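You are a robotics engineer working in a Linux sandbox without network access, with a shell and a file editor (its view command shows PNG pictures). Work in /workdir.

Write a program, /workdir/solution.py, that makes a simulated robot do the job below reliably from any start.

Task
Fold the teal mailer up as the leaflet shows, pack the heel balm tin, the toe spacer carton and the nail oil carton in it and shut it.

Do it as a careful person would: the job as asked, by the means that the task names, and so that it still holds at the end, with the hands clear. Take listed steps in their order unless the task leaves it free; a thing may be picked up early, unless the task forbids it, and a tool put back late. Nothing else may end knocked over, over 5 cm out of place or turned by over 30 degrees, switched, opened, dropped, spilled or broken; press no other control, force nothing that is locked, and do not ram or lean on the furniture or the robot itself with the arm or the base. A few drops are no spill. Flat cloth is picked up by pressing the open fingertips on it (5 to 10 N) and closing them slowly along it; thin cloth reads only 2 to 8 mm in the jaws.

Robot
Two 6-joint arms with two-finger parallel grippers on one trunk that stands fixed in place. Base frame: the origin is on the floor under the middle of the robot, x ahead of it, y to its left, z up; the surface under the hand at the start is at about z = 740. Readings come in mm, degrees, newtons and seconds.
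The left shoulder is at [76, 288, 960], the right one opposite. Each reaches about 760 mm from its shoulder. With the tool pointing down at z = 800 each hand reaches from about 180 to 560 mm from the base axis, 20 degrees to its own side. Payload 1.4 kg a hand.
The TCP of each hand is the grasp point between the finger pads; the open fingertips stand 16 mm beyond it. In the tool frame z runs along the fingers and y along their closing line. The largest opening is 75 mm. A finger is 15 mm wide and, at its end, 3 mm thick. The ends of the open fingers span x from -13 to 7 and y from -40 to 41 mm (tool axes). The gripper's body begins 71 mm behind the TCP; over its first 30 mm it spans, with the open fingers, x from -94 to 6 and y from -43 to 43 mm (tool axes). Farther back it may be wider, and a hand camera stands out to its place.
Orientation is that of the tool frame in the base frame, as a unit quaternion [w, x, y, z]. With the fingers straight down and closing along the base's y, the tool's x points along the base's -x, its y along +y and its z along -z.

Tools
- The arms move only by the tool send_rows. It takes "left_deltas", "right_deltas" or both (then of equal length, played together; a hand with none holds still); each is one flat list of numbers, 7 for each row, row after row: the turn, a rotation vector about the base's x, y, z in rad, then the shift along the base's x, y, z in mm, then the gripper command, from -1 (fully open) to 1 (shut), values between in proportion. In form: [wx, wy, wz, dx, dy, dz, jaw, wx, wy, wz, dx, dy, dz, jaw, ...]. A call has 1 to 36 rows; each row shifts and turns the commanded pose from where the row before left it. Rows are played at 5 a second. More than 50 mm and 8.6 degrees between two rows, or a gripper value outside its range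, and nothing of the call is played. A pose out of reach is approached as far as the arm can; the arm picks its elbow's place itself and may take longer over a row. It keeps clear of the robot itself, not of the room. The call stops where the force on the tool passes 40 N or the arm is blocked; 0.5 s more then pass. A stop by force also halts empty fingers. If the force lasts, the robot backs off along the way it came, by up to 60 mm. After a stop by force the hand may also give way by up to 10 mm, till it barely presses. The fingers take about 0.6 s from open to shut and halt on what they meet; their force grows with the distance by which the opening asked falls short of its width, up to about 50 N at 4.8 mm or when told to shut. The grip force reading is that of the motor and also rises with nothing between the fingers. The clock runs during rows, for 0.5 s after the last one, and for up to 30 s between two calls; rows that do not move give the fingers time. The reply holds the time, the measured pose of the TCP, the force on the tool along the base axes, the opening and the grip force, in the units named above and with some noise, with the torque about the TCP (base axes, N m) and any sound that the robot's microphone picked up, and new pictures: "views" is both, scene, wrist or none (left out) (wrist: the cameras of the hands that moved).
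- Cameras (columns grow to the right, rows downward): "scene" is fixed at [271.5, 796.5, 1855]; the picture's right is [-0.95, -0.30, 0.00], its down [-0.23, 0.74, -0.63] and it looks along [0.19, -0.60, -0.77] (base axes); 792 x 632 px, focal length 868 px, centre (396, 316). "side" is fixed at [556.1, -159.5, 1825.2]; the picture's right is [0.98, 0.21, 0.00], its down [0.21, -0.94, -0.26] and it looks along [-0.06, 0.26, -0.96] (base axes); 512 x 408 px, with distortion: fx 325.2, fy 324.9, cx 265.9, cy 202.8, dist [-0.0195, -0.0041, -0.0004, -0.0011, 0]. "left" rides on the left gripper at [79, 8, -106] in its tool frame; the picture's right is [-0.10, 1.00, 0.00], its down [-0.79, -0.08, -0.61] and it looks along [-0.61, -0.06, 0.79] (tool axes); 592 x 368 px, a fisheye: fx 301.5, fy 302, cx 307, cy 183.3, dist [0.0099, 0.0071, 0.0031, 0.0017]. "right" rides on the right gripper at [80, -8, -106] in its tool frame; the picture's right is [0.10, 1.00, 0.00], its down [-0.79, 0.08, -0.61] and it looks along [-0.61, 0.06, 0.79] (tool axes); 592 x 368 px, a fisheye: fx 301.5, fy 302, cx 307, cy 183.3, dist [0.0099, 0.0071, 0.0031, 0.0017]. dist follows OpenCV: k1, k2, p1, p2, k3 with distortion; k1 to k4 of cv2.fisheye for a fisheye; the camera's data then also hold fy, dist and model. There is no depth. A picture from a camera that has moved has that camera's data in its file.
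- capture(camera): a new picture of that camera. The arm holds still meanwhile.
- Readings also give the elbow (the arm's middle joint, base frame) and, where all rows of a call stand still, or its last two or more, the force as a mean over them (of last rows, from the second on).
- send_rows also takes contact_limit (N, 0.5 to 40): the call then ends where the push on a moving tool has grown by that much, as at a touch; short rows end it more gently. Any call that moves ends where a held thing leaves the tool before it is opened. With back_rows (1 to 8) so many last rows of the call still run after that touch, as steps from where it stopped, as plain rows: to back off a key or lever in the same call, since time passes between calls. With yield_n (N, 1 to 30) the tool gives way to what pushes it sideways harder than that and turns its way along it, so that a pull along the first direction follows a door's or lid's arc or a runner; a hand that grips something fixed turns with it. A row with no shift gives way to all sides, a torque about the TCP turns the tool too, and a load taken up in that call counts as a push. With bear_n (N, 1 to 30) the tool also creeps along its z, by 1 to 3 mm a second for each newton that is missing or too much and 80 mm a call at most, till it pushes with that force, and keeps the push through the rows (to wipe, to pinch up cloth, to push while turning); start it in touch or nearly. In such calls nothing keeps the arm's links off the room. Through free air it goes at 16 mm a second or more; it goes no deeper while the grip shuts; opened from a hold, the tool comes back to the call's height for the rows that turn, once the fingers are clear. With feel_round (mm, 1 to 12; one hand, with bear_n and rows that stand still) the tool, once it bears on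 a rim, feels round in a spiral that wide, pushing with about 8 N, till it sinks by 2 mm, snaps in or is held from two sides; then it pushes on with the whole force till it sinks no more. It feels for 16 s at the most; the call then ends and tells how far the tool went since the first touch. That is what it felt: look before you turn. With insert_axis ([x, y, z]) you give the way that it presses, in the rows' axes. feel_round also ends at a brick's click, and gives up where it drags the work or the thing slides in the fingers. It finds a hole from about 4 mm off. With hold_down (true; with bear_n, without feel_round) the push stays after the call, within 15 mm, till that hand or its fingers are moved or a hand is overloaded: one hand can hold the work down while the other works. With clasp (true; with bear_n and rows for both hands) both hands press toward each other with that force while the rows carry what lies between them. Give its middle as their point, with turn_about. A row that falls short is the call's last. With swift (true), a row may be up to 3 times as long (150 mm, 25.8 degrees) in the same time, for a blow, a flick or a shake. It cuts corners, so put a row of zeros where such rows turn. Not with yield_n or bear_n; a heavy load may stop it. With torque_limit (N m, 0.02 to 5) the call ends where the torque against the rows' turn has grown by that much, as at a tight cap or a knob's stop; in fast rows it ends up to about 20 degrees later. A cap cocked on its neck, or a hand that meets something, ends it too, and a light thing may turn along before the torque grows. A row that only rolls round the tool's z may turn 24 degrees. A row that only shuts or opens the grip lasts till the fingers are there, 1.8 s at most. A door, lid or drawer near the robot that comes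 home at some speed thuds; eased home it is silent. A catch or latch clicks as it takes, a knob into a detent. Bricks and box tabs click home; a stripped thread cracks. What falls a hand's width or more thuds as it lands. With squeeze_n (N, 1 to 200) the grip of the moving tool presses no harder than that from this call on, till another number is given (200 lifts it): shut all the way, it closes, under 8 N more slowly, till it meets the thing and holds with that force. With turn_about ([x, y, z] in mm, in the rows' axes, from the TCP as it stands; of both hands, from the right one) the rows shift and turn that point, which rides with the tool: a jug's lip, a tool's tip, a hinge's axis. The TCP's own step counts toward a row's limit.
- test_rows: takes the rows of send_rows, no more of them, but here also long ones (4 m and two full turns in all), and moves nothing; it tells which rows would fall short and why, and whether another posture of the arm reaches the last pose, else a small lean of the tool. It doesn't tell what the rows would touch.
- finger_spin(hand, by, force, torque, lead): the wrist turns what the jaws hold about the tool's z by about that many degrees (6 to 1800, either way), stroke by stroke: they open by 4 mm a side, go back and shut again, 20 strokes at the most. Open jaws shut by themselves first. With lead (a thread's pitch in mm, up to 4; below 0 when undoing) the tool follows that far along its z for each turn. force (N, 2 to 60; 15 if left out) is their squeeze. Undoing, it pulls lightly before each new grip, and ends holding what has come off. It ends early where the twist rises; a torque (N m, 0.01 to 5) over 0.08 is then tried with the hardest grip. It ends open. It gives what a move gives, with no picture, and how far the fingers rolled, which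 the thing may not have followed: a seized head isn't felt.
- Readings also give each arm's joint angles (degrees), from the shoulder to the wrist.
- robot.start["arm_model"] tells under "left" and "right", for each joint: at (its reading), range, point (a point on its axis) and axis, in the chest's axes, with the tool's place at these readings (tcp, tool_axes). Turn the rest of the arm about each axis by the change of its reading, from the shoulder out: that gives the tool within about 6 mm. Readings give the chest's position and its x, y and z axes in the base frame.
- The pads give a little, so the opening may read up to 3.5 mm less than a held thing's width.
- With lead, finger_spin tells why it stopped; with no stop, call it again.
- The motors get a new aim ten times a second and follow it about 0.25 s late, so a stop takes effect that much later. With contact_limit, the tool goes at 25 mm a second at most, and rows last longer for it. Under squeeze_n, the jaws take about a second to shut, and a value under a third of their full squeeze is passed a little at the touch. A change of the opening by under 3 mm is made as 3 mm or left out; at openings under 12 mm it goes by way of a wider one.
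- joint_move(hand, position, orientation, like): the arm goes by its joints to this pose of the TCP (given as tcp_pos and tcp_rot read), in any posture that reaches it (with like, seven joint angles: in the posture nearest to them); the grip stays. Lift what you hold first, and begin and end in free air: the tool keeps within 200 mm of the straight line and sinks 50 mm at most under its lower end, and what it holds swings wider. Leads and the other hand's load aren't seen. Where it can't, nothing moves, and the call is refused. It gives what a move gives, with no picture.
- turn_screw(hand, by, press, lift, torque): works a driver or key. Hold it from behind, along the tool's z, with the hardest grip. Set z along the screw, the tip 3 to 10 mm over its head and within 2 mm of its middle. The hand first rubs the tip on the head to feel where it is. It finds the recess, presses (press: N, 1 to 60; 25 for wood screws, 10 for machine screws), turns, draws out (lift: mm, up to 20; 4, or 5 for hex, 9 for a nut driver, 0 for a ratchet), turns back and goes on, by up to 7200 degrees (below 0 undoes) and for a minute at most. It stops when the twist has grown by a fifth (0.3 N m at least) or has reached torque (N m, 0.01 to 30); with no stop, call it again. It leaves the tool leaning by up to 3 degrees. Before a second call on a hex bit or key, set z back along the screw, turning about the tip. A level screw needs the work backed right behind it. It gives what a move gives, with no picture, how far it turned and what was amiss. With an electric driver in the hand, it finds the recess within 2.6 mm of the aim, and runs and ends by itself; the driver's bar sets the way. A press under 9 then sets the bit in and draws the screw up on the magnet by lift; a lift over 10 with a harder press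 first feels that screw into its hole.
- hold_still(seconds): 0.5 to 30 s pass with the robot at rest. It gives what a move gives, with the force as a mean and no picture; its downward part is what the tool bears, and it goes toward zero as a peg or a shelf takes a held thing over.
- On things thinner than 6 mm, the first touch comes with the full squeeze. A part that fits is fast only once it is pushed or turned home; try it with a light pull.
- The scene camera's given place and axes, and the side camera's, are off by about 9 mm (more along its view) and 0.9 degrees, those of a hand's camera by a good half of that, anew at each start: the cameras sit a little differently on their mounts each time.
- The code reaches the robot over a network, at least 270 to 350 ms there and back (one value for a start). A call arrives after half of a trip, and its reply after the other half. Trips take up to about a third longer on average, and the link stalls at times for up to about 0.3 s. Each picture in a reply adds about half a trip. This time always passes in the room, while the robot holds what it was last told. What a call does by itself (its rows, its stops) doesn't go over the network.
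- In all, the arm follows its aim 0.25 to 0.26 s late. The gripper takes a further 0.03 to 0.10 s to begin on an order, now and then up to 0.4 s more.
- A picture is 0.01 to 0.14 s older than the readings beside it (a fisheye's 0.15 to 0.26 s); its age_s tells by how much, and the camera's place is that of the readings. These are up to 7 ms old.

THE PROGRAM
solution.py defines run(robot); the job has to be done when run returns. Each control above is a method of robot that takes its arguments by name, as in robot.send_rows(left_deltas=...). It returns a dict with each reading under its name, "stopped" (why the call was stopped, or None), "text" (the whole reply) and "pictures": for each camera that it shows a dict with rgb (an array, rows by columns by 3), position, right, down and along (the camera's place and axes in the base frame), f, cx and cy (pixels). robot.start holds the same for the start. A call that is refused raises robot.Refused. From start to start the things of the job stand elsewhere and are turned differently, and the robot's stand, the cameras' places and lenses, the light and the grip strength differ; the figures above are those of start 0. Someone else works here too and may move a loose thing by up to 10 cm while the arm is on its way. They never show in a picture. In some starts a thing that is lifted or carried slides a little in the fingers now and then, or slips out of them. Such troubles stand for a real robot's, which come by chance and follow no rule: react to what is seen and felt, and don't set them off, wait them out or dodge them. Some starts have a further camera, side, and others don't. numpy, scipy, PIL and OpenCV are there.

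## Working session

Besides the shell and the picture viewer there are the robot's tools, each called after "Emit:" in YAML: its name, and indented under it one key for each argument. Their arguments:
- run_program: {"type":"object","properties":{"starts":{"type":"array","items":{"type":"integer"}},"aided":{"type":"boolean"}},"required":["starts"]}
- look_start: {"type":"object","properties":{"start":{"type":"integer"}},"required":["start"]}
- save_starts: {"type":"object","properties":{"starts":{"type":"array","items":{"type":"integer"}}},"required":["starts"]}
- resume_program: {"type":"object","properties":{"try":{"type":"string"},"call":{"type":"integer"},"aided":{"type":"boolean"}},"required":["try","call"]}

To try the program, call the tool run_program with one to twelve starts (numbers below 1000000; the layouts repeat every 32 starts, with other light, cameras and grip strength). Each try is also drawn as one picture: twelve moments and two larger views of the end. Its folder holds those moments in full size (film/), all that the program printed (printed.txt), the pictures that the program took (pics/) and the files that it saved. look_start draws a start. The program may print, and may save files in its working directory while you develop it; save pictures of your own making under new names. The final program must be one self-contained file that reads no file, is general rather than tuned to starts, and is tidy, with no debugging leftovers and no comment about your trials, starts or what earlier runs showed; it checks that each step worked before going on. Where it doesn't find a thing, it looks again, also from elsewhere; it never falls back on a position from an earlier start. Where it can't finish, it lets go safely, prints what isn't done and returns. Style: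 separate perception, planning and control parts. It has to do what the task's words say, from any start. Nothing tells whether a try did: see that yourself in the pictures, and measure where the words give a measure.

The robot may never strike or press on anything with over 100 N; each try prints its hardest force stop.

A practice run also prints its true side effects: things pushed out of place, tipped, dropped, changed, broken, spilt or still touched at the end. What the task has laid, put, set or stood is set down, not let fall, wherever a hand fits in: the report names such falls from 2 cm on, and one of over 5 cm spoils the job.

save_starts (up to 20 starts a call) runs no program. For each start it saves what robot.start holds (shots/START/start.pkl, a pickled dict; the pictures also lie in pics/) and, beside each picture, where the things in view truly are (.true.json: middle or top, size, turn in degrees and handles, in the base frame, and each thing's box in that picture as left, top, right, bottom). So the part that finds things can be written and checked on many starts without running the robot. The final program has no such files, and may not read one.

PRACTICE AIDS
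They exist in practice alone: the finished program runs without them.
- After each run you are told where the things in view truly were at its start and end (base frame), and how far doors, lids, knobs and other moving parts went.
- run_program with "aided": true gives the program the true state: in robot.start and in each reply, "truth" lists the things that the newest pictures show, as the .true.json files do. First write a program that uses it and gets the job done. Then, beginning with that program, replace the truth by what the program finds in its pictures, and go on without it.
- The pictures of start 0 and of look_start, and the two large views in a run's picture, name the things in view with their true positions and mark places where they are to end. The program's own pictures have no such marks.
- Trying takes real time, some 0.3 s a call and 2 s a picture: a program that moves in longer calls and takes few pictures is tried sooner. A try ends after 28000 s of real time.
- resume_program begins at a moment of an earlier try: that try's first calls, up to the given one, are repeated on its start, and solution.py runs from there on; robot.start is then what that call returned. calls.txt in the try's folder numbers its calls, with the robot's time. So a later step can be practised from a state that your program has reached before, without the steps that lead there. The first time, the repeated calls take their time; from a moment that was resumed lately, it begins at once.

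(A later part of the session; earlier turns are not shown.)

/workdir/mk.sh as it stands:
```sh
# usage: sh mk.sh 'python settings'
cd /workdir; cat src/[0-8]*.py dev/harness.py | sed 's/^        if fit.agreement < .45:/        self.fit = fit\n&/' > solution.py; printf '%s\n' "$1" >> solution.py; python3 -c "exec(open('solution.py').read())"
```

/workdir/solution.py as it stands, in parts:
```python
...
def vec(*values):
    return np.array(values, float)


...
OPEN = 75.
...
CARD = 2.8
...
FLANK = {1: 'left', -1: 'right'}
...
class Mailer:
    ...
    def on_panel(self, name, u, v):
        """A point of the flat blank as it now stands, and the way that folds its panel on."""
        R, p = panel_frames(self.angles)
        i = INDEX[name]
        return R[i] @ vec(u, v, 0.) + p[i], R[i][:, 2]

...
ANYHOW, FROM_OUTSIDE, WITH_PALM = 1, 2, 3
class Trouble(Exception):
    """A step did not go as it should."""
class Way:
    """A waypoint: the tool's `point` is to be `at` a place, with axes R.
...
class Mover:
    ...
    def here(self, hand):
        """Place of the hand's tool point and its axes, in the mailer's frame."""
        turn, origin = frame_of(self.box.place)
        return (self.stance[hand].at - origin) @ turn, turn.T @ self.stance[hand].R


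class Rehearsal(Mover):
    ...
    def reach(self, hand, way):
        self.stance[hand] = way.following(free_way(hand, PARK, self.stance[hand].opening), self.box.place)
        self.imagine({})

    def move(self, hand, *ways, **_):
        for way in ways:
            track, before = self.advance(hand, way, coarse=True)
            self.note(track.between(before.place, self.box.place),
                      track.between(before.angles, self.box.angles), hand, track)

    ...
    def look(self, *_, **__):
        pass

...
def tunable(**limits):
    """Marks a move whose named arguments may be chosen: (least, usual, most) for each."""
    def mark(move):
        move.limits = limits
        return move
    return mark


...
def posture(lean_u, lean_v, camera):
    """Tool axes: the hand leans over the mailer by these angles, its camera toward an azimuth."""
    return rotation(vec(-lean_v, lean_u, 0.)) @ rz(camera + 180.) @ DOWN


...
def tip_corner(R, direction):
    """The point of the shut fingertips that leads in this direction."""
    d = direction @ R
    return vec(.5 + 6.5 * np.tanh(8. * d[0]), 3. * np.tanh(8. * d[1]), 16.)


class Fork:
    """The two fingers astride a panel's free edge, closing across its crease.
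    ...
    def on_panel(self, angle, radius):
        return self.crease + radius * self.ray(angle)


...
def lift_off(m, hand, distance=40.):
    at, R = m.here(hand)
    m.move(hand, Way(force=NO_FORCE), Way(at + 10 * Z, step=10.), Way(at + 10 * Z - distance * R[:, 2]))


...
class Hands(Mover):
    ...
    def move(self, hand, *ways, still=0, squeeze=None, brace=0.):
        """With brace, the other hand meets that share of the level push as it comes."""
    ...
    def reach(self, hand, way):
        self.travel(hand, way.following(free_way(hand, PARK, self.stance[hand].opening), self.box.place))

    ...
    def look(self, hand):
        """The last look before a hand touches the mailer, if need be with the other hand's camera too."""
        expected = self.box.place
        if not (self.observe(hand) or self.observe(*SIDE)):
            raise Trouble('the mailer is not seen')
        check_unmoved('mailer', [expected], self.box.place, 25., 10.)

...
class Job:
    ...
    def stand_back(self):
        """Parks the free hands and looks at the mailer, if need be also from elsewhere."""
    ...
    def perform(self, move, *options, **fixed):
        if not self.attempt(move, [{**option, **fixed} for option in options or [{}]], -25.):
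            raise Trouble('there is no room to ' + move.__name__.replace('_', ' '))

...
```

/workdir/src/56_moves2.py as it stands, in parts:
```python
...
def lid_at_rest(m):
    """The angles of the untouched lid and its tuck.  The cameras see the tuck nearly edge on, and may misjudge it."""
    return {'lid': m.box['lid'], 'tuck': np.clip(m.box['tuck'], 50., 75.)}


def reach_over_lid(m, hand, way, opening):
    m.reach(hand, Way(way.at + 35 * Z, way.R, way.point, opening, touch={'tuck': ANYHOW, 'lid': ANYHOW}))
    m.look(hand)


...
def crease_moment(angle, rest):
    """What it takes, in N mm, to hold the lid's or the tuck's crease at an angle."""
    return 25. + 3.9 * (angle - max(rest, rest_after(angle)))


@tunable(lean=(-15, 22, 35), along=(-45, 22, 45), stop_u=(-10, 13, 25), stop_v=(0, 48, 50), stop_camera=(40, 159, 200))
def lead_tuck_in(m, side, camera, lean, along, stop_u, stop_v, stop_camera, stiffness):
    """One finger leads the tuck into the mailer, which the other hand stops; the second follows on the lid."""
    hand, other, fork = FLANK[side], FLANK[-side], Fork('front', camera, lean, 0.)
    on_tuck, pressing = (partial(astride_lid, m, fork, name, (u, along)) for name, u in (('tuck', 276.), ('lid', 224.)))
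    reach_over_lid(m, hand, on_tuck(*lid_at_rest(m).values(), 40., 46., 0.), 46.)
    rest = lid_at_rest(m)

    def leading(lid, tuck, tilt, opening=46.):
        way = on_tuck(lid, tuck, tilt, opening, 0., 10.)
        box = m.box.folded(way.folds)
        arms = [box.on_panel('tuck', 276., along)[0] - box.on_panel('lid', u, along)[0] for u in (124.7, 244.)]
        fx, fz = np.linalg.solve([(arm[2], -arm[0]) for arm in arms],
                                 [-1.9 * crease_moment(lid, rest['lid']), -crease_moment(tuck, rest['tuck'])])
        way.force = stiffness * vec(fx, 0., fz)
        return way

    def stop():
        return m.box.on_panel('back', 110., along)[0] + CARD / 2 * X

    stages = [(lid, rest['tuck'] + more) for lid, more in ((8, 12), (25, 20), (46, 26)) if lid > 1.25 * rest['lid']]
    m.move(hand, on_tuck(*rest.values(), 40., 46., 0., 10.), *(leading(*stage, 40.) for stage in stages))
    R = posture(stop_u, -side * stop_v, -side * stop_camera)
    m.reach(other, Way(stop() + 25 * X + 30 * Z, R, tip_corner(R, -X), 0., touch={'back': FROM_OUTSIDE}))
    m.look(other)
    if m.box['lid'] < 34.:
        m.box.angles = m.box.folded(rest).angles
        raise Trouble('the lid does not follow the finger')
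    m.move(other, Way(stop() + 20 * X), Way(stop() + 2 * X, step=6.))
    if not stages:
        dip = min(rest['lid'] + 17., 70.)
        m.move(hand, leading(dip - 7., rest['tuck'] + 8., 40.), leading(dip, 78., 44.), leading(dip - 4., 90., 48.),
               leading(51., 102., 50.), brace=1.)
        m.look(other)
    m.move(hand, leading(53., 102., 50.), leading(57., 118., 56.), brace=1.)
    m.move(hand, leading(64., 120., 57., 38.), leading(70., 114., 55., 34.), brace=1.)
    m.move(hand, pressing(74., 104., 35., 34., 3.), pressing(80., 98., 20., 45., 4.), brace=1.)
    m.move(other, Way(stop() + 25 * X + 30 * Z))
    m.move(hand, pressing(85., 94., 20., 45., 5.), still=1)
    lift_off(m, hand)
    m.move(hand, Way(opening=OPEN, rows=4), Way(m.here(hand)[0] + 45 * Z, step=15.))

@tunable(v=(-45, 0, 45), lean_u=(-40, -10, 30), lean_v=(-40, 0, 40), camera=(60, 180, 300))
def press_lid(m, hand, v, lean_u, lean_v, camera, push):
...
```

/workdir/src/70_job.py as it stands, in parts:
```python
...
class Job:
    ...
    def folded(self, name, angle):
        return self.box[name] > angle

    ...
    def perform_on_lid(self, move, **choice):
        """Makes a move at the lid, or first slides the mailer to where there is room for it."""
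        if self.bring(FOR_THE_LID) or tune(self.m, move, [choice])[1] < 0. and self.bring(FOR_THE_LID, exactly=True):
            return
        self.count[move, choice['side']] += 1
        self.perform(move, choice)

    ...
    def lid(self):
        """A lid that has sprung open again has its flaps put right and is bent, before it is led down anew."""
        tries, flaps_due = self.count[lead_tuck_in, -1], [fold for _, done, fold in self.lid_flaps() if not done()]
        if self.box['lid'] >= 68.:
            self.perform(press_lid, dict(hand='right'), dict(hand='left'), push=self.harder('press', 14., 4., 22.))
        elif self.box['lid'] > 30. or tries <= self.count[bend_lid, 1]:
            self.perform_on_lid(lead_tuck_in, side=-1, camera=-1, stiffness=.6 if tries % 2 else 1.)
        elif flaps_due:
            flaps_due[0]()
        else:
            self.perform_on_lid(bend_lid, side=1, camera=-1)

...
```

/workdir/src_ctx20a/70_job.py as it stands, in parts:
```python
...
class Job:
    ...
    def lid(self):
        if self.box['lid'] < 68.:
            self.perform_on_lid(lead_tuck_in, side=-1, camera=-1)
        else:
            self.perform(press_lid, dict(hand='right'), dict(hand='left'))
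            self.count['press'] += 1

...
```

```bash
cd /workdir && cut -c1-150 runs/100_start229/trace.txt
```

```text
   [380] look lr 0.94 [382 82 4] err [7 3 0] LI=92(+1) 
# shut the lid @380 t=848 real=4
 = lead_tuck_in Rtrunk=6@14/29 lean=23 along=20 stop_u=14 stop_v=44 stop_camera=165 side=-1 camera=-1 stiffness=1 
      ~381 travel r at [-58 20 177] short [-1 -3 1] w 46.0
   [383] look r 0.95 [382 82 4] err [7 3 -0] RT=88(-1) 
      ~384 move r at [-58 20 142] short [-0 -1 -2] w 46.0
   [385] peek [382 82 4] err [7 3 -0]  
      ~386 travel l at [86 20 80] short [1 1 1] w 0.0
   [388] look l 0.96 [382 82 4] err [6 3 -1] li=46(-1) 
      ~389 move l at [81 20 50] short [2 0 2] w 0.0
   [390] peek [382 82 4] err [6 3 -1]  
      ~391 move l at [63 20 50] short [2 -0 3] w 0.0
   [392] peek [382 82 4] err [6 3 -1]  
      ~393 move r at [-67 20 118] short [1 -0 3] w 46.0
   [394] peek [382 82 4] err [6 3 -0] li=59(-5) tu=59(+5) 
      ~395 move r at [-68 20 96] short [1 0 1] w 46.4
   [396] peek [382 82 4] err [6 3 -0] li=66(-5) tu=69(+9) 
      ~397 move r at [-60 20 100] short [1 2 6] w 46.4
   [398] peek [383 81 4] err [5 3 -1] li=64(-7) tu=83(+7) 
      ~399 move r at [-51 20 108] short [1 3 8] w 46.4
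   [400] peek [383 81 4] err [5 3 -1] li=60(-9) tu=98(+4) 
   [402] look l 0.93 [383 81 4] err [7 2 -0]  
      ~403 move r at [-52 20 104] short [-1 6 7] w 46.4
   [404] peek [383 81 4] err [7 2 -0] ba=90(+2) li=57(-4) tu=105(-3) 
      ~405 move r at [-46 20 94] short [-8 12 7] w 46.4
   [406] peek [380 80 5] err [11 3 -1] li=52(+6) tu=128(-10) 
      ~407 move r at [-48 20 81] short [-12 12 -0] w 39.1
   [408] peek [379 80 5] err [12 4 -2] li=58(+6) tu=136(-16) 
      ~409 move r at [-52 20 69] short [-15 12 -6] w 33.4
   [410] peek [377 80 6] err [14 4 -2] li=62(+8) tu=138(-24) 
      ~411 move r at [-37 20 90] short [-4 5 3] w 33.8
   [412] peek [371 84 6] err [20 -0 -2] ba=91(+1) li=75(-1) tu=125(-21) 
      ~413 move r at [-39 20 80] short [-5 3 -2] w 44.8
   [414] peek [369 85 5] err [22 -1 -1] fr=88(+2) li=79(+1) tu=100(-2) 
      ~415 move l at [86 20 80] short [1 -2 0] w 0.0
   [416] peek [369 85 5] err [22 -1 -1]  
      ~417 move r at [-40 20 71] short [-6 3 -9] w 44.5
   [418] peek [369 85 5] err [22 -1 -1] ba=91(+2) li=80(+5) 
      ~419 move r at [-40 20 71] short [-7 3 -9] w 44.8
   [420] peek [369 85 5] err [22 -1 -2]  
      ~421 move r at [-40 20 81] short [-7 2 -3] w 44.8
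   [422] peek [369 85 5] err [22 -1 -2] fr=88(+2) li=78(+7) tu=98(-4) 
      ~423 move r at [-53 4 115] short [-2 0 -3] w 44.8
   [424] peek [369 85 5] err [22 -1 -1]  
      ~425 move r at [-53 4 115] short [0 1 -1] w 74.9
   [426] peek [369 85 5] err [22 -1 -1]  
      ~427 move r at [-53 4 160] short [0 0 0] w 74.9
   [428] peek [369 85 5] err [22 -1 -2]  
      ~429 travel l at [-45 281 271] short [1 -1 3] w 0.0
      ~430 travel r at [-94 -440 271] short [1 -1 -2] w 74.9
   [433] look lr 0.94 moved[-14 4 1] [369 85 5] err [8 3 -0] tu=98(-7) 
# shut the lid @433 t=916 real=128
 = press_lid Rik=11@0/9 v=0 lean_u=-10 lean_v=0 camera=180 left push=14 
      ~434 travel l at [-40 0 119] short [2 1 4] w 0.0
   [436] look l 0.93 [369 85 5] err [7 3 0]  
      ~437 move l at [-40 0 63] short [2 -2 -0] w 0.0
      ~438 move l at [-47 -0 113] short [2 0 -0] w 0.0
   [440] look l 0.95 [369 85 5] err [7 3 0] fr=89(+1) li=91(-2) tu=88(+0) 
      ~441 travel l at [-24 277 271] short [1 -2 -0] w 0.0
   [444] look lr 0.92 [369 85 5] err [6 2 -0]  
UNDONE []
wall 11:01:54 11:04:29 calls 444 time 934.8 real 154
```

```bash
cd /workdir && cat > dev/mkfail.sh <<'P'
cd /workdir
sh mk.sh "RESUME=('098_start229',377); FROM='shut'; THR=0.5; MAXTRY=7; SNAP={'lead_tuck_in':('scene',)}
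SPOIL=[True]
def prepare(job):
    job.perform(lead_tuck_in, side=-1, camera=-1, stiffness=.2); job.stand_back(); SPOIL[0]=False; job.count[lead_tuck_in,-1]=$1"
sed -i 's/^    if not stages:/    if not stages and not SPOIL[0]:/' solution.py
P
sh dev/mkfail.sh 1; grep -c SPOIL solution.py
```

```text
3
```

Emit:
resume_program:
  try: "098_start229"
  call: 377
  aided: true

```text
start 229: the program ran to its end; ended at 969 s after 77 calls; force stops 0; side effects: none; picture: runs/101_start229/film.png
truly, at the start (base frame, mm): teal mailer middle [393.0, 211.0, 741.0], turned -78.0 degrees; heel balm tin middle [478.0, -283.0, 756.0], turned 33.0 degrees; teal mailer inside top [397.0, 212.0, 743.0], turned -78.0 degrees; toe spacer carton middle [428.0, -219.0, 756.0], turned 38.0 degrees; nail oil carton middle [382.0, -160.0, 757.0], turned 43.0 degrees; teal mailer right front ear middle [331.0, 67.0, 741.0], turned to -0.0 degrees (shut 90.0, open 0.0); teal mailer front wall middle [302.0, 191.0, 741.0], turned to 0.0 degrees (shut 90.0, open 0.0); teal mailer right outer wall middle [422.0, 80.0, 741.0], turned to 0.0 degrees (shut 90.0, open 0.0); order board middle [430.0, -221.0, 744.0], turned 38.0 degrees; teal mailer right wall top middle [429.0, 45.0, 741.0], turned to 0.0 degrees (shut 90.0, open 0.0); teal mailer right inner wall middle [437.0, 12.0, 741.0], turned to 0.0 degrees (shut 90.0, open 0.0); teal mailer right back ear middle [510.0, 107.0, 741.0], turned to 0.0 degrees (shut 90.0, open 0.0); teal mailer back wall middle [484.0, 231.0, 741.0], turned to -0.0 degrees (shut 90.0, open 0.0); teal mailer left front ear middle [276.0, 316.0, 741.0], turned to -0.0 degrees (shut 90.0, open 0.0); teal mailer left outer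 wall middle [363.0, 343.0, 741.0], turned to 0.0 degrees (shut 90.0, open 0.0); teal mailer left wall top middle [356.0, 377.0, 741.0], turned to 0.0 degrees (shut 90.0, open 0.0)
truly, at the end (base frame, mm): teal mailer left wall top middle [395.0, 184.0, 805.0], turned to 87.4 degrees (shut 90.0, open 0.0); teal mailer left outer wall middle [395.0, 188.0, 773.0], turned to 89.6 degrees (shut 90.0, open 0.0); teal mailer left lid wing middle [396.0, 176.0, 779.0], turned to 90.7 degrees (shut 90.0, open 0.0); teal mailer left inner wall middle [395.0, 181.0, 774.0], turned to 91.9 degrees (shut 90.0, open 0.0); order board middle [430.0, -221.0, 744.0], turned 38.0 degrees; teal mailer lid middle [400.0, 84.0, 802.0], turned to 91.4 degrees (shut 90.0, open 0.0); teal mailer front wall middle [337.0, 82.0, 773.0], turned to 89.3 degrees (shut 90.0, open 0.0); teal mailer tuck flap middle [340.0, 82.0, 772.0], turned to 88.1 degrees (shut 90.0, open 0.0); teal mailer back wall middle [460.0, 87.0, 773.0], turned to 90.8 degrees (shut 90.0, open 0.0); teal mailer right wall top middle [403.0, -16.0, 805.0], turned to 87.7 degrees (shut 90.0, open 0.0); teal mailer right outer wall middle [403.0, -19.0, 773.0], turned to 89.6 degrees (shut 90.0, open 0.0); teal mailer right inner wall middle [403.0, -12.0, 774.0], turned to 91.6 degrees (shut 90.0, open 0.0)
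truly, parts that move: teal mailer right front ear turns from 90 (shut) to 0 (open) degrees: -0 at the start, -0 to 89.5 on the way, 89.5 at the end; teal mailer front wall turns from 90 (shut) to 0 (open) degrees: 0 at the start, 0 to 90.2 on the way, 89.3 at the end; teal mailer right outer wall turns from 90 (shut) to 0 (open) degrees: 0 at the start, 0 to 89.6 on the way, 89.6 at the end; teal mailer right wall top turns from 90 (shut) to 0 (open) degrees: 0 at the start, 0 to 87.7 on the way, 87.7 at the end; teal mailer right inner wall turns from 90 (shut) to 0 (open) degrees: 0 at the start, 0 to 91.6 on the way, 91.6 at the end; teal mailer right back ear turns from 90 (shut) to 0 (open) degrees: 0 at the start, 0 to 0 on the way, 0 at the end; teal mailer back wall turns from 90 (shut) to 0 (open) degrees: -0 at the start, -0 to 91.2 on the way, 90.8 at the end; teal mailer left front ear turns from 90 (shut) to 0 (open) degrees: -0 at the start, -0 to -0 on the way, -0 at the end
UNDONE []
wall 11:05:46 11:09:06 calls 454 time 967.1 real 199
```

```bash
cd /workdir && cut -c1-150 runs/101_start229/trace.txt
```

```text
   [380] look lr 0.94 [382 82 4] err [7 2 0] LI=92(+1) RT=88(-1) 
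 = lead_tuck_in Rtrunk=1@11/26 lean=35 along=9 stop_u=15 stop_v=47 stop_camera=164 side=-1 camera=-1 stiffness=0 
      ~381 travel r at [-58 9 177] short [-1 -3 1] w 46.0
   [383] look r 0.95 [382 82 4] err [7 3 -0]  
      ~384 move r at [-58 9 143] short [-1 -2 -2] w 46.0
   [385] peek [382 82 4] err [7 3 -0]  
      ~386 travel l at [86 9 80] short [1 1 1] w 0.0
   [388] look l 0.91 [382 82 4] err [6 3 -1]  
      ~389 move l at [63 9 50] short [2 -1 3] w 0.0
   [390] peek [382 82 4] err [6 3 -1]  
      ~391 move r at [-46 9 95] short [6 -10 -2] w 46.4
   [392] peek [390 86 1] err [-2 -1 2] li=66(-9) tu=75(+43) 
      ~393 move r at [-52 9 70] short [3 -10 -5] w 34.2
   [394] peek [391 86 1] err [-2 -1 2] li=76(-6) 
      ~395 move r at [-39 9 80] short [2 2 7] w 44.5
   [396] peek [390 85 1] err [-1 -0 2] li=85(-5) tu=53(+45) 
      ~397 move l at [86 9 80] short [-1 0 -2] w 0.0
   [398] peek [390 85 1] err [-1 -0 2]  
      ~399 move r at [-40 9 72] short [2 1 1] w 44.5
   [400] peek [390 85 1] err [-1 -0 2] fr=90(-0) li=86(-1) tu=44(+50) 
      ~401 move r at [-51 -14 112] short [-3 -4 -5] w 44.5
   [402] peek [389 85 1] err [-1 -0 2] li=62(+23) tu=47(+47) 
      ~403 move r at [-51 -14 157] short [-1 -2 -2] w 74.5
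   [404] peek [395 85 2] err [-6 -0 1] li=53(+32) 
      ~405 travel l at [-46 280 271] short [2 -1 -1] w 0.0
      ~406 travel r at [-88 -442 271] short [4 1 -2] w 74.5
   [409] look lr 0.96 moved[15 3 -1] [395 85 2] err [8 3 -0]  
# shut the lid @409 t=892 real=78
 = lead_tuck_in Rtrunk=7@14/29 lean=23 along=26 stop_u=10 stop_v=46 stop_camera=165 side=-1 camera=-1 stiffness=1 
      ~411 travel r at [-69 26 164] short [2 -10 2] w 45.6
   [413] look r 0.96 [395 85 2] err [8 3 -0]  
      ~414 move r at [-68 26 130] short [1 -1 -1] w 45.6
   [415] peek [395 85 2] err [8 3 0] li=54(-2) tu=49(+1) 
      ~416 travel l at [86 26 80] short [2 2 -1] w 0.0
   [418] look l 0.96 [395 85 2] err [8 3 0]  
      ~419 move l at [63 26 50] short [1 1 3] w 0.0
   [420] peek [395 85 2] err [8 3 0] tu=50(+1) 
      ~421 move r at [-52 26 107] short [2 2 3] w 45.6
   [422] peek [400 84 2] err [3 4 -0] ba=90(+2) li=59(-8) tu=87(+15) 
   [424] look l 0.94 [400 84 2] err [8 3 0]  
      ~425 move r at [-47 26 93] short [2 2 4] w 45.6
   [426] peek [401 84 2] err [8 3 1] li=58(-1) tu=110(+8) 
      ~427 move r at [-53 26 68] short [-3 1 -3] w 33.4
   [428] peek [401 84 2] err [8 3 1] li=71(-1) tu=114(-0) 
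      ~429 move r at [-40 26 79] short [3 3 9] w 45.2
   [430] peek [399 84 2] err [10 2 0] fr=89(+1) li=88(-8) tu=91(+7) 
      ~431 move l at [86 26 80] short [-2 -2 -2] w 0.0
   [432] peek [399 84 2] err [10 2 0]  
      ~433 move r at [-41 26 70] short [4 3 7] w 45.2
   [434] peek [399 84 2] err [10 2 0] li=91(-6) tu=88(+6) 
      ~435 move r at [-53 10 115] short [1 -4 -0] w 45.2
   [436] peek [399 84 2] err [10 2 0]  
      ~437 move r at [-53 10 160] short [2 -2 -0] w 74.9
   [438] peek [399 84 2] err [10 2 0]  
      ~439 travel l at [-71 278 271] short [2 -0 0] w 0.0
      ~440 travel r at [-100 -444 271] short [2 -1 -2] w 74.9
   [443] look lr 0.96 [399 84 2] err [7 4 -0] li=91(-7) 
# shut the lid @443 t=949 real=177
 = press_lid Rik=12@0/9 v=0 lean_u=-10 lean_v=0 camera=180 left push=14 
      ~444 travel l at [-44 0 104] short [-0 3 4] w 0.0
   [446] look l 0.95 [406 88 2] 
      ~447 move l at [-40 0 63] short [1 -3 0] w 0.0
      ~448 move l at [-47 0 113] short [-0 1 -0] w 0.0
   [450] look l 0.95 [405 87 2] 
      ~451 travel l at [-68 277 271] short [1 -1 -3] w 0.0
   [454] look lr 0.93 [405 87 2] 
UNDONE []
wall 11:05:46 11:09:06 calls 454 time 967.1 real 199
```

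```bash
cd /workdir && sh dev/mkfail.sh 2
```

```text
(no output)
```

Emit:
resume_program:
  try: "098_start229"
  call: 377
  aided: true

```text
start 229: the program ran to its end; ended at 1161 s after 179 calls; force stops 0; side effects: none; picture: runs/102_start229/film.png
truly, at the start (base frame, mm): teal mailer middle [393.0, 211.0, 741.0], turned -78.0 degrees; heel balm tin middle [478.0, -283.0, 756.0], turned 33.0 degrees; teal mailer inside top [397.0, 212.0, 743.0], turned -78.0 degrees; toe spacer carton middle [428.0, -219.0, 756.0], turned 38.0 degrees; nail oil carton middle [382.0, -160.0, 757.0], turned 43.0 degrees; teal mailer right front ear middle [331.0, 67.0, 741.0], turned to -0.0 degrees (shut 90.0, open 0.0); teal mailer front wall middle [302.0, 191.0, 741.0], turned to 0.0 degrees (shut 90.0, open 0.0); teal mailer right outer wall middle [422.0, 80.0, 741.0], turned to 0.0 degrees (shut 90.0, open 0.0); order board middle [430.0, -221.0, 744.0], turned 38.0 degrees; teal mailer right wall top middle [429.0, 45.0, 741.0], turned to 0.0 degrees (shut 90.0, open 0.0); teal mailer right inner wall middle [437.0, 12.0, 741.0], turned to 0.0 degrees (shut 90.0, open 0.0); teal mailer right back ear middle [510.0, 107.0, 741.0], turned to 0.0 degrees (shut 90.0, open 0.0); teal mailer back wall middle [484.0, 231.0, 741.0], turned to -0.0 degrees (shut 90.0, open 0.0); teal mailer left front ear middle [276.0, 316.0, 741.0], turned to -0.0 degrees (shut 90.0, open 0.0); teal mailer left outer wall middle [363.0, 343.0, 741.0], turned to 0.0 degrees (shut 90.0, open 0.0); teal mailer left wall top middle [356.0, 377.0, 741.0], turned to 0.0 degrees (shut 90.0, open 0.0)
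truly, at the end (base frame, mm): teal mailer left wall top middle [421.0, 185.0, 805.0], turned to 87.4 degrees (shut 90.0, open 0.0); teal mailer left outer wall middle [421.0, 189.0, 773.0], turned to 89.6 degrees (shut 90.0, open 0.0); teal mailer left lid wing middle [422.0, 177.0, 779.0], turned to 90.6 degrees (shut 90.0, open 0.0); teal mailer left inner wall middle [422.0, 182.0, 774.0], turned to 92.0 degrees (shut 90.0, open 0.0); order board middle [430.0, -221.0, 744.0], turned 38.0 degrees; teal mailer lid middle [426.0, 85.0, 802.0], turned to 91.5 degrees (shut 90.0, open 0.0); teal mailer front wall middle [364.0, 83.0, 773.0], turned to 89.3 degrees (shut 90.0, open 0.0); teal mailer tuck flap middle [367.0, 83.0, 772.0], turned to 88.1 degrees (shut 90.0, open 0.0); teal mailer back wall middle [487.0, 88.0, 773.0], turned to 90.7 degrees (shut 90.0, open 0.0); teal mailer right wall top middle [430.0, -15.0, 805.0], turned to 87.6 degrees (shut 90.0, open 0.0); teal mailer right outer wall middle [430.0, -18.0, 773.0], turned to 89.6 degrees (shut 90.0, open 0.0); teal mailer right inner wall middle [430.0, -11.0, 774.0], turned to 91.7 degrees (shut 90.0, open 0.0)
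truly, parts that move: teal mailer right front ear turns from 90 (shut) to 0 (open) degrees: -0 at the start, -0 to 89.6 on the way, 89.5 at the end; teal mailer front wall turns from 90 (shut) to 0 (open) degrees: 0 at the start, 0 to 91.2 on the way, 89.3 at the end; teal mailer right outer wall turns from 90 (shut) to 0 (open) degrees: 0 at the start, 0 to 89.6 on the way, 89.6 at the end; teal mailer right wall top turns from 90 (shut) to 0 (open) degrees: 0 at the start, 0 to 87.7 on the way, 87.6 at the end; teal mailer right inner wall turns from 90 (shut) to 0 (open) degrees: 0 at the start, 0 to 91.7 on the way, 91.7 at the end; teal mailer right back ear turns from 90 (shut) to 0 (open) degrees: 0 at the start, 0 to 0 on the way, 0 at the end; teal mailer back wall turns from 90 (shut) to 0 (open) degrees: -0 at the start, -0 to 91.2 on the way, 90.7 at the end; teal mailer left front ear turns from 90 (shut) to 0 (open) degrees: -0 at the start, -0 to -0 on the way, -0 at the end
UNDONE []
wall 11:10:03 11:18:59 calls 556 time 1159.7 real 535
```

```bash
cd /workdir && awk '/# shut the lid/{p=1} p' runs/102_start229/trace.txt | cut -c1-150; sh mk.sh "$(cat dev/r222.txt)
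MAXTRY=7; SNAP={'lead_tuck_in':('scene',)}"; tail -6 solution.py; tail -6 runs/097_start222/solution.py
```

```text
# shut the lid @409 t=893 real=79
 = lead_tuck_in Lik=8@0/29 lean=23 along=22 stop_u=10 stop_v=46 stop_camera=166 side=-1 camera=-1 stiffness=1 
      ~410 travel r at [-69 22 164] short [3 -7 3] w 46.0
   [412] look r 0.96 [394 86 2] err [8 3 0]  
      ~413 move r at [-68 22 129] short [3 -2 -0] w 46.0
   [414] peek [394 86 2] err [8 3 0] li=54(-3) tu=49(+1) 
      ~415 travel l at [86 22 80] short [-1 2 -1] w 0.0
   [417] look l 0.96 [394 86 2] err [8 3 0]  
      ~418 move l at [63 22 50] short [3 1 3] w 0.0
   [419] peek [394 86 2] err [8 3 0]  
      ~420 move r at [-52 22 107] short [1 9 6] w 46.4
   [421] peek [395 84 2] err [8 4 -1] ba=90(+3) li=75(-24) tu=64(+38) TILT 2
   [423] look l 0.94 [395 84 2] err [11 1 0]  TILT 2
      ~424 move r at [-46 22 94] short [6 5 10] w 46.4
   [425] peek [404 84 2] err [2 1 0] li=82(-24) tu=63(+55) 
      ~426 move r at [-53 22 69] short [0 5 -3] w 33.1
   [427] peek [405 85 2] err [0 1 0] fr=91(-1) li=86(-16) tu=57(+57) 
      ~428 move r at [-39 22 79] short [4 4 7] w 44.8
   [429] peek [402 86 3] err [3 -1 -0] ba=91(+1) tu=52(+46) 
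      ~430 move l at [86 22 80] short [1 -1 -0] w 0.0
   [431] peek [402 86 3] err [3 -1 -0]  
      ~432 move r at [-40 22 71] short [4 3 0] w 44.8
   [433] peek [402 86 3] err [3 -1 -0] li=87(-2) tu=43(+51) 
      ~434 move r at [-53 7 115] short [-2 -2 -3] w 44.8
   [435] peek [402 86 3] err [4 -1 -0] li=63(+22) tu=46(+48) 
      ~436 move r at [-53 7 160] short [1 -1 0] w 74.9
   [437] peek [406 86 3] err [-1 -1 -0] li=54(+31) 
      ~438 travel l at [-67 279 271] short [1 1 1] w 0.0
      ~439 travel r at [-99 -443 271] short [2 -1 -1] w 74.9
   [442] look lr 0.96 moved[9 3 0] [406 86 3] err [9 3 0]  
# shut the lid @442 t=948 real=183
 = lead_tuck_in Lik=7@0/29 lean=24 along=23 stop_u=9 stop_v=46 stop_camera=166 side=-1 camera=-1 stiffness=1 
      ~443 travel r at [-70 23 161] short [1 -3 1] w 46.0
   [445] look r 0.95 [406 86 3] err [8 3 0]  
      ~446 move r at [-70 23 127] short [2 -2 0] w 46.0
   [447] peek [406 86 3] err [8 3 0] li=56(-3) tu=50(+0) 
      ~449 travel l at [86 23 80] short [-1 2 -1] w 0.0
   [451] look l 0.96 [406 86 3] err [9 3 0]  
      ~452 move l at [63 23 50] short [3 1 4] w 0.0
   [453] peek [406 86 3] err [9 3 0]  
      ~454 move r at [-52 23 107] short [4 2 8] w 46.0
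   [455] peek [409 85 3] err [6 4 -0] ba=90(+2) li=61(-10) tu=89(+13) 
   [457] look l 0.94 [409 85 3] err [9 3 0]  
      ~458 move r at [-47 23 93] short [7 -3 5] w 46.0
   [459] peek [412 86 2] err [6 2 1] li=63(-6) tu=98(+20) 
      ~460 move r at [-53 23 68] short [2 -7 -8] w 34.2
   [461] peek [414 87 1] err [4 1 2] li=69(+1) tu=94(+20) 
      ~462 move r at [-40 23 79] short [2 2 7] w 45.2
   [463] peek [412 87 2] err [6 1 2] ba=91(+1) li=86(-6) tu=51(+47) 
      ~464 move l at [86 23 80] short [1 1 -0] w 0.0
   [465] peek [412 87 2] err [6 1 2]  
      ~466 move r at [-41 23 70] short [2 2 0] w 45.2
   [467] peek [412 87 2] err [6 1 2] li=87(-2) tu=42(+52) 
      ~468 move r at [-53 7 114] short [-2 -4 -2] w 45.2
   [469] peek [411 87 2] err [6 1 1] li=65(+20) tu=46(+48) 
      ~470 move r at [-53 7 159] short [2 -2 1] w 74.9
   [471] peek [415 87 2] err [3 1 1] li=54(+30) 
      ~473 travel l at [-75 279 271] short [2 1 5] w 0.0
      ~474 travel r at [-118 -442 271] short [1 -0 1] w 74.9
   [477] look lr 0.94 moved[6 2 -1] [415 87 2] err [9 3 -0]  
# shut the lid @477 t=1005 real=286
 = carry Lbox=-17@5/25 REFUSED lean=16 along=55 tilt=13 left camera=1 [400 85 3]
 = carry Lbox=-17@5/23 REFUSED lean=16 along=55 tilt=13 left camera=1 [406 86 3]
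 = carry Lbox=-17@5/21 REFUSED lean=6 along=-61 tilt=13 left camera=1 [412 87 3]
 = carry Lbox=-17@5/20 REFUSED lean=6 along=-61 tilt=13 left camera=1 [415 88 2]
 = lead_tuck_in Lik=8@0/28 lean=22 along=21 stop_u=6 stop_v=48 stop_camera=165 side=-1 camera=-1 stiffness=1 
      ~478 travel r at [-71 21 161] short [1 -3 2] w 46.0
   [480] look r 0.93 [415 87 2] err [9 3 0]  
      ~481 move r at [-71 21 126] short [-0 -3 -2] w 46.0
   [482] peek [415 87 2] err [9 3 0] tu=48(+2) 
      ~483 travel l at [86 21 80] short [2 1 0] w 0.0
   [485] look l 0.95 [415 87 2] err [9 3 0] tu=49(+1) 
      ~486 move l at [62 21 50] short [-2 2 -0] w 0.0
   [487] peek [415 87 2] err [9 3 0]  
      ~488 move r at [-53 21 105] short [-2 4 4] w 46.4
   [489] peek [421 84 2] err [3 6 0] ba=90(+3) li=71(-20) tu=67(+35) 
   [491] look l 0.95 moved[6 -2 0] [421 84 2] err [9 3 0]  
      ~492 move r at [-48 21 91] short [5 -1 5] w 46.4
   [493] peek [427 86 1] err [3 2 2] li=78(-22) 
      ~494 move r at [-54 21 67] short [-0 -1 -4] w 34.2
   [495] peek [429 86 1] err [1 2 1] li=85(-15) tu=66(+48) 
      ~496 move r at [-41 21 77] short [2 3 6] w 45.2
   [497] peek [423 86 2] err [7 2 1] ba=91(+2) li=86(-6) tu=50(+48) 
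      ~498 move l at [85 21 80] short [-2 1 -5] w 0.0
   [499] peek [423 86 2] err [7 2 1]  
      ~500 move r at [-41 21 69] short [2 3 -2] w 44.8
   [501] peek [423 86 2] err [7 2 1] tu=45(+49) 
      ~502 move r at [-54 7 114] short [-4 -5 -4] w 44.8
   [503] peek [423 85 2] err [7 2 1] li=64(+21) tu=47(+47) 
      ~504 move r at [-54 7 159] short [-2 -3 -1] w 74.9
   [505] peek [423 85 2] err [7 2 1] li=54(+30) 
      ~506 travel l at [-91 278 271] short [-0 2 -1] w 0.0
      ~507 travel r at [-123 -444 271] short [0 -1 -2] w 74.9
   [510] look lr 0.93 [423 85 2] err [8 4 0]  
# shut the lid @510 t=1072 real=401
 = carry Lbox=-18@4/25 REFUSED lean=25 along=70 tilt=13 left camera=1 [400 85 3]
 = carry Lbox=-18@4/23 REFUSED lean=5 along=-69 tilt=13 left camera=1 [408 86 3]
 = carry Lbox=-18@4/21 REFUSED lean=5 along=-69 tilt=13 left camera=1 [416 87 2]
 = carry Lbox=-18@4/20 REFUSED lean=5 along=-69 tilt=13 left camera=1 [420 88 2]
 = lead_tuck_in Lik=8@0/29 lean=23 along=23 stop_u=5 stop_v=49 stop_camera=167 side=-1 camera=-1 stiffness=1 
      ~512 travel r at [-71 23 160] short [-0 -6 1] w 46.0
   [514] look r 0.91 [423 85 2] err [8 4 0]  
      ~515 move r at [-71 23 125] short [1 1 -1] w 46.0
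   [516] peek [423 85 2] err [8 4 0] li=55(-2) tu=50(+0) 
      ~517 travel l at [86 23 80] short [-2 4 -2] w 0.0
   [519] look l 0.91 [423 85 2] err [9 4 1]  
      ~520 move l at [62 23 50] short [3 2 4] w 0.0
   [521] peek [423 85 2] err [9 4 1] tu=50(+1) 
      ~522 move r at [-53 23 105] short [2 4 5] w 46.0
   [523] peek [425 85 2] err [7 5 -0] ba=90(+3) li=59(-8) tu=92(+10) 
   [525] look l 0.91 [425 85 2] err [9 4 0]  
      ~526 move r at [-48 23 92] short [5 3 4] w 46.0
   [527] peek [428 85 2] err [7 4 1] li=63(-6) tu=102(+16) 
      ~528 move r at [-54 23 67] short [-0 5 -1] w 34.6
   [529] peek [428 85 2] err [7 4 1] li=73(-3) tu=105(+9) 
      ~530 move r at [-41 23 77] short [6 6 13] w 44.8
   [531] peek [425 85 2] err [9 4 0] fr=89(+1) li=91(-11) tu=88(+10) 
      ~532 move l at [85 23 80] short [0 -1 -1] w 0.0
   [533] peek [425 85 2] err [10 4 0]  
      ~534 move r at [-41 23 69] short [6 7 6] w 44.5
   [535] peek [425 85 2] err [9 4 0]  
      ~536 move r at [-54 7 113] short [2 -1 -2] w 44.8
   [537] peek [426 85 2] err [9 3 0]  
      ~538 move r at [-54 7 158] short [3 0 0] w 74.9
   [539] peek [426 85 2] err [9 3 0]  
      ~540 travel l at [-95 278 271] short [4 2 1] w 0.0
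      ~542 travel r at [-129 -444 271] short [4 -1 2] w 74.9
   [545] look lr 0.96 [426 85 2] err [7 5 0] li=92(-7) 
# shut the lid @545 t=1142 real=513
 = press_lid Rik=12@0/9 v=0 lean_u=-10 lean_v=0 camera=180 left push=14 
      ~546 travel l at [-45 -0 103] short [5 -1 4] w 0.0
   [548] look l 0.95 [432 90 2] 
      ~549 move l at [-40 -0 63] short [3 -3 1] w 0.0
      ~550 move l at [-47 -0 113] short [-1 -1 1] w 0.0
   [552] look l 0.95 [431 90 2] 
      ~553 travel l at [-94 276 271] short [2 -1 -1] w 0.0
   [556] look lr 0.91 [431 89 2] 
UNDONE []
wall 11:10:03 11:18:59 calls 556 time 1159.7 real 535
        open('trace.txt','w').write('\n'.join(LOG)+'\n')
RESUME=('091_start222',349); FROM='shut'; THR=0.5
def prepare(job):
    m=job.m
    for h in SIDE: m.reading=m.robot.start; m.start_afresh(h)
MAXTRY=7; SNAP={'lead_tuck_in':('scene',)}
        open('trace.txt','w').write('\n'.join(LOG)+'\n')
RESUME=('091_start222',349); FROM='shut'; THR=0.5
def prepare(job):
    m=job.m
    for h in SIDE: m.reading=m.robot.start; m.start_afresh(h)
MAXTRY=6; SNAP={'lead_tuck_in':('scene',)}; SPLIT=True; THR=2
```

Emit:
resume_program:
  try: "090_start222"
  call: 397
  aided: true

```text
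start 222: the program ran to its end; ended at 1046 s after 83 calls; force stops 0; side effects: none; picture: runs/103_start222/film.png
truly, at the start (base frame, mm): teal mailer middle [438.0, 176.0, 741.0], turned -108.0 degrees; heel balm tin middle [495.0, -271.0, 756.0], turned 81.0 degrees; teal mailer inside top [442.0, 175.0, 743.0], turned -108.0 degrees; toe spacer carton middle [415.0, -266.0, 756.0], turned 87.0 degrees; nail oil carton middle [340.0, -261.0, 757.0], turned 92.0 degrees; teal mailer right front ear middle [312.0, 82.0, 741.0], turned to -0.0 degrees (shut 90.0, open 0.0); order board middle [418.0, -266.0, 744.0], turned 86.0 degrees; teal mailer right wall top middle [387.0, 14.0, 741.0], turned to 0.0 degrees (shut 90.0, open 0.0); teal mailer right outer wall middle [397.0, 48.0, 741.0], turned to 0.0 degrees (shut 90.0, open 0.0); teal mailer right inner wall middle [376.0, -18.0, 741.0], turned to 0.0 degrees (shut 90.0, open 0.0); teal mailer front wall middle [349.0, 204.0, 741.0], turned to 0.0 degrees (shut 90.0, open 0.0); teal mailer right back ear middle [487.0, 27.0, 741.0], turned to 0.0 degrees (shut 90.0, open 0.0); teal mailer back wall middle [527.0, 148.0, 741.0], turned to -0.0 degrees (shut 90.0, open 0.0); teal mailer left front ear middle [389.0, 325.0, 741.0], turned to -0.0 degrees (shut 90.0, open 0.0); teal mailer right lid wing middle [580.0, 10.0, 741.0], turned to 0.0 degrees (shut 90.0, open 0.0); teal mailer left outer wall middle [478.0, 305.0, 741.0], turned to 0.0 degrees (shut 90.0, open 0.0)
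truly, at the end (base frame, mm): teal mailer middle [399.0, 90.0, 741.0], turned -85.0 degrees; heel balm tin middle [427.0, 153.0, 751.0], turned 96.0 degrees; teal mailer inside top [403.0, 91.0, 743.0], turned -85.0 degrees; toe spacer carton middle [426.0, 34.0, 751.0], turned -175.0 degrees; nail oil carton middle [417.0, 85.0, 752.0], turned 6.0 degrees; teal mailer left wall top middle [389.0, 190.0, 805.0], turned to 85.7 degrees (shut 90.0, open 0.0); order board middle [418.0, -266.0, 744.0], turned 86.0 degrees; teal mailer left front ear middle [355.0, 187.0, 772.0], turned to 89.5 degrees (shut 90.0, open 0.0); teal mailer left outer wall middle [389.0, 194.0, 773.0], turned to 89.6 degrees (shut 90.0, open 0.0); teal mailer left lid wing middle [391.0, 182.0, 779.0], turned to 89.5 degrees (shut 90.0, open 0.0); teal mailer left inner wall middle [390.0, 186.0, 774.0], turned to 93.6 degrees (shut 90.0, open 0.0); teal mailer left back ear middle [423.0, 193.0, 771.0], turned to 89.6 degrees (shut 90.0, open 0.0); teal mailer lid middle [399.0, 91.0, 802.0], turned to 91.3 degrees (shut 90.0, open 0.0); teal mailer front wall middle [337.0, 85.0, 773.0], turned to 89.3 degrees (shut 90.0, open 0.0); teal mailer tuck flap middle [340.0, 85.0, 772.0], turned to 88.3 degrees (shut 90.0, open 0.0); teal mailer back wall middle [459.0, 96.0, 773.0], turned to 90.9 degrees (shut 90.0, open 0.0)
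truly, parts that move: teal mailer right front ear turns from 90 (shut) to 0 (open) degrees: -0 at the start, -12.3 to 167.6 on the way, 89.5 at the end; teal mailer right wall top turns from 90 (shut) to 0 (open) degrees: 0 at the start, 0 to 98.1 on the way, 86.9 at the end; teal mailer right outer wall turns from 90 (shut) to 0 (open) degrees: 0 at the start, 0 to 90.4 on the way, 89.6 at the end; teal mailer right inner wall turns from 90 (shut) to 0 (open) degrees: 0 at the start, 0 to 110.6 on the way, 92.5 at the end; teal mailer front wall turns from 90 (shut) to 0 (open) degrees: 0 at the start, 0 to 143.7 on the way, 89.3 at the end; teal mailer right back ear turns from 90 (shut) to 0 (open) degrees: 0 at the start, -69.1 to 156.3 on the way, 89.6 at the end; teal mailer back wall turns from 90 (shut) to 0 (open) degrees: -0 at the start, -0 to 160.7 on the way, 90.9 at the end; teal mailer left front ear turns from 90 (shut) to 0 (open) degrees: -0 at the start, -12.3 to 165.4 on the way, 89.5 at the end
shut the lid: the lid does not follow the finger
UNDONE []
wall 11:42:22 11:46:35 calls 432 time 1044.0 real 252
```

```bash
cd /workdir && cut -c1-150 runs/103_start222/trace.txt | grep -v travel
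```

```text
   [352] look lr 0.88 moved[12 -2 -2] [405 90 4] err [-9 -4 -1] fr=91(-1) li=-2(-0) LT=86(+1) LW=90(-1) tu=62(-2) 
# shut the lid @352 t=892 real=4
 = lead_tuck_in Lik=10@0/29 lean=22 along=22 stop_u=13 stop_v=48 stop_camera=159 side=-1 camera=-1 stiffness=1 
   [356] look r 0.87 [405 90 4] err [-8 -4 -1] RT=87(+0) RW=91(+2) 
      ~357 move r at [-49 22 127] short [-9 0 -6] w 46.2
   [358] peek [405 90 4] err [-8 -4 -1] ba=91(-1) li=9(+37) tu=109(-22) 
   [361] look l 0.90 [405 90 4] err [-8 -5 -1]  
shut the lid: the lid does not follow the finger
      ~362 move r at [-48 24 129] short [-7 -1 -5] w 46.2
      ~363 move l at [91 44 111] short [-1 -2 -0] w 0.0
      ~364 move r at [-48 24 129] short [-6 -2 -5] w 58.5
      ~365 move r at [-78 5 184] short [1 -0 0] w 58.5
   [370] look lr 0.91 [405 90 4] err [-9 -4 -1] li=1(+0) tu=70(-2) 
# shut the lid @370 t=926 real=59
 = bend_lid Lik=12@10/19 lean=-27 along=25 tilt=-6 side=1 camera=-1 
   [373] look l 0.91 [405 90 4] err [-7 -5 -1]  
      ~374 move l at [-25 25 151] short [-14 3 -10] w 32.3
      ~375 move l at [-39 25 79] short [3 2 6] w 43.6
      ~376 move l at [-8 25 138] short [-1 -0 3] w 43.6
      ~377 move l at [-4 43 183] short [-0 -1 -0] w 43.6
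   [381] look lr 0.89 [400 90 5] err [-7 -5 -1] li=46(-2) tu=69(+2) 
# shut the lid @381 t=955 real=105
 = lead_tuck_in Rtrunk=5@14/28 lean=35 along=11 stop_u=14 stop_v=45 stop_camera=165 side=-1 camera=-1 stiffness=1 
   [384] look r 0.95 [400 90 5] err [-7 -5 -1]  
      ~385 move r at [-59 11 132] short [1 1 -0] w 45.5
   [386] peek [400 90 5] err [-7 -5 -1] tu=70(-0) 
   [389] look l 0.89 [400 90 5] err [-6 -4 -1]  
      ~390 move l at [62 11 50] short [2 0 3] w 0.0
   [391] peek [400 90 5] err [-6 -4 -1]  
      ~392 move r at [-53 11 106] short [1 4 3] w 45.5
   [393] peek [400 90 5] err [-7 -4 -1] li=53(-2) tu=104(-2) 
   [395] look l 0.93 [400 90 5] err [-5 -5 -1]  
      ~396 move r at [-48 11 92] short [-1 7 4] w 45.8
   [397] peek [400 90 5] err [-5 -5 -1] ba=90(+3) li=54(+3) tu=120(-2) 
   TEXT 398 ['stopped in row 4 (right hand): the held thing left the tool; the commanded pose is now the measured one']
      ~399 move r at [-54 11 67] short [-6 5 -4] w 32.6
   [400] peek [400 90 5] err [-5 -5 -1] li=70(+0) tu=126(-12) 
      ~401 move r at [-41 11 77] short [-5 5 9] w 45.5
   [402] peek [399 90 5] err [-3 -5 -1] fr=89(+1) ba=91(+2) li=89(-9) tu=91(+7) 
      ~403 move l at [85 11 80] short [3 -3 -0] w 0.0
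   [404] peek [399 90 5] err [-3 -5 -1]  
      ~405 move r at [-41 11 69] short [-4 5 5] w 45.5
   [406] peek [399 90 5] err [-3 -5 -1] li=91(-6) RI=92(+0) tu=88(+6) 
      ~407 move r at [-53 -11 110] short [-3 3 1] w 45.3
   [408] peek [399 90 5] err [-3 -5 -1]  
      ~409 move r at [-53 -11 155] short [-2 5 2] w 75.0
   [410] peek [399 90 5] err [-3 -5 -1]  
   [418] look lr 0.93 [399 90 5] err [-8 -3 -1] li=91(-9) 
# shut the lid @418 t=1018 real=218
 = press_lid Lik=11@0/9 v=0 lean_u=-10 lean_v=0 camera=180 right push=14 
   [422] look r 0.94 [399 90 5] err [-9 -4 -1] li=91(-7) 
      ~423 move r at [-40 -0 63] short [-0 -5 -1] w 0.0
      ~424 move r at [-40 -0 63] short [-0 -5 -1] w 0.0
      ~425 move r at [-40 -0 63] short [-0 -5 -1] w 0.0
      ~426 move r at [-47 -0 113] short [-9 -6 -3] w 0.0
   [428] look r 0.93 [399 90 5] err [-10 -4 -1]  
   [432] look lr 0.90 [399 90 5] err [-10 -5 -1]  
UNDONE []
wall 11:42:22 11:46:35 calls 432 time 1044.0 real 252
```

```bash
cd /workdir && python3 - <<'P'
p='src/56_moves2.py'; s=open(p).read()
a=s.index("@tunable(lean=(-15, 22, 35)"); b=s.index("@tunable(v=(-45, 0, 45), lean_u")
s=s[:a]+'''@tunable(lean=(-15, 22, 35), along=(-45, 22, 45), stop_u=(-10, 13, 25), stop_v=(0, 48, 50), stop_camera=(40, 159, 200))
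def lead_tuck_in(m, side, camera, lean, along, stop_u, stop_v, stop_camera):
    """One finger leads the tuck into the mailer, which the other hand stops; the second follows on the lid.

    A half shut lid hardly bears against the finger: it is let dip while the tuck folds, and rise again.
    """
    hand, other, fork = FLANK[side], FLANK[-side], Fork('front', camera, lean, 0.)
    on_tuck, pressing = (partial(astride_lid, m, fork, name, (u, along)) for name, u in (('tuck', 276.), ('lid', 224.)))
    reach_over_lid(m, hand, on_tuck(*lid_at_rest(m).values(), 40., 46., 0.), 46.)
    rest = lid_at_rest(m)
    half_shut = rest['lid'] > 36.

    def leading(lid, tuck, tilt, opening=46.):
        way = on_tuck(lid, tuck, tilt, opening, 0., 10.)
        box = m.box.folded(way.folds)
        arms = [box.on_panel('tuck', 276., along)[0] - box.on_panel('lid', u, along)[0] for u in (124.7, 244.)]
        fx, fz = np.linalg.solve([(arm[2], -arm[0]) for arm in arms],
                                 [-1.9 * crease_moment(lid, rest['lid']), -crease_moment(tuck, rest['tuck'])])
        way.force = vec(fx, 0., fz) * (.6 if half_shut else 1.)
        return way

    def stop():
        return m.box.on_panel('back', 110., along)[0] + CARD / 2 * X

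    stages = [(lid, rest['tuck'] + more) for lid, more in ((8, 12), (25, 20), (46, 26)) if lid > 1.25 * rest['lid']]
    m.move(hand, on_tuck(*rest.values(), 40., 46., 0., 10.), *(leading(*stage, 40.) for stage in stages))
    R = posture(stop_u, -side * stop_v, -side * stop_camera)
    m.reach(other, Way(stop() + 25 * X + 30 * Z, R, tip_corner(R, -X), 0., touch={'back': FROM_OUTSIDE}))
    m.look(other)
    if m.box['lid'] < 34.:
        m.box.angles = m.box.folded(rest).angles
        raise Trouble('the lid does not follow the finger')
    m.move(other, Way(stop() + 20 * X), Way(stop() + 2 * X, step=6.))
    if half_shut:
        dip = min(rest['lid'] + 17., 70.)
        m.move(hand, leading(dip - 7., rest['tuck'] + 8., 40.), leading(dip, 78., 44.), leading(dip - 4., 90., 48.),
               leading(49., 104., 50.), brace=1.)
        m.look(other)
        m.move(hand, leading(50., 120., 54.), leading(56., 122., 56.), brace=1.)
    else:
        m.move(hand, leading(53., 102., 50.), leading(57., 118., 56.), brace=1.)
    m.move(hand, leading(64., 120., 57., 38.), leading(70., 114., 55., 34.), brace=1.)
    m.move(hand, pressing(74., 104., 35., 34., 3.), pressing(80., 98., 20., 45., 4.), brace=1.)
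    m.move(other, Way(stop() + 25 * X + 30 * Z))
    m.move(hand, pressing(85., 94., 20., 45., 5.), still=1)
    lift_off(m, hand)
    m.move(hand, Way(opening=OPEN, rows=4), Way(m.here(hand)[0] + 45 * Z, step=15.))


'''+s[b:]
open(p,'w').write(s)
p='src/70_job.py'; s=open(p).read()
s=s.replace("self.perform_on_lid(lead_tuck_in, side=-1, camera=-1, stiffness=.6 if tries % 2 else 1.)","self.perform_on_lid(lead_tuck_in, side=-1, camera=-1)")
open(p,'w').write(s)
P
grep -n stiffness src/*.py
cat > dev/mkfail.sh <<'P'
cd /workdir
sh mk.sh "RESUME=('098_start229',377); FROM='shut'; THR=0.5; MAXTRY=7; SNAP={'lead_tuck_in':('scene',)}
SPOIL=[True]
def prepare(job):
    for _ in range($1): job.perform(lead_tuck_in, side=-1, camera=-1); job.stand_back()
    SPOIL[0]=False; job.count[lead_tuck_in,-1]=1"
sed -i 's/^    if half_shut:/    if half_shut and not SPOIL[0]:/; s/(.6 if half_shut else 1.)/(.2 if SPOIL[0] else .6 if half_shut else 1.)/' solution.py
P
sh dev/mkfail.sh 2; grep -c SPOIL solution.py
```

```text
src/40_sight.py:247:            stiffness = weight / np.hypot(noise, share * doubt) ** 2
src/40_sight.py:248:            information = np.eye(len(self.z)) + (A.T * (stiffness * belief.sum(2))[:, None]) @ A
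src/40_sight.py:249:            pull = (stiffness * (belief * offsets).sum(2)) @ A - self.z
4
```

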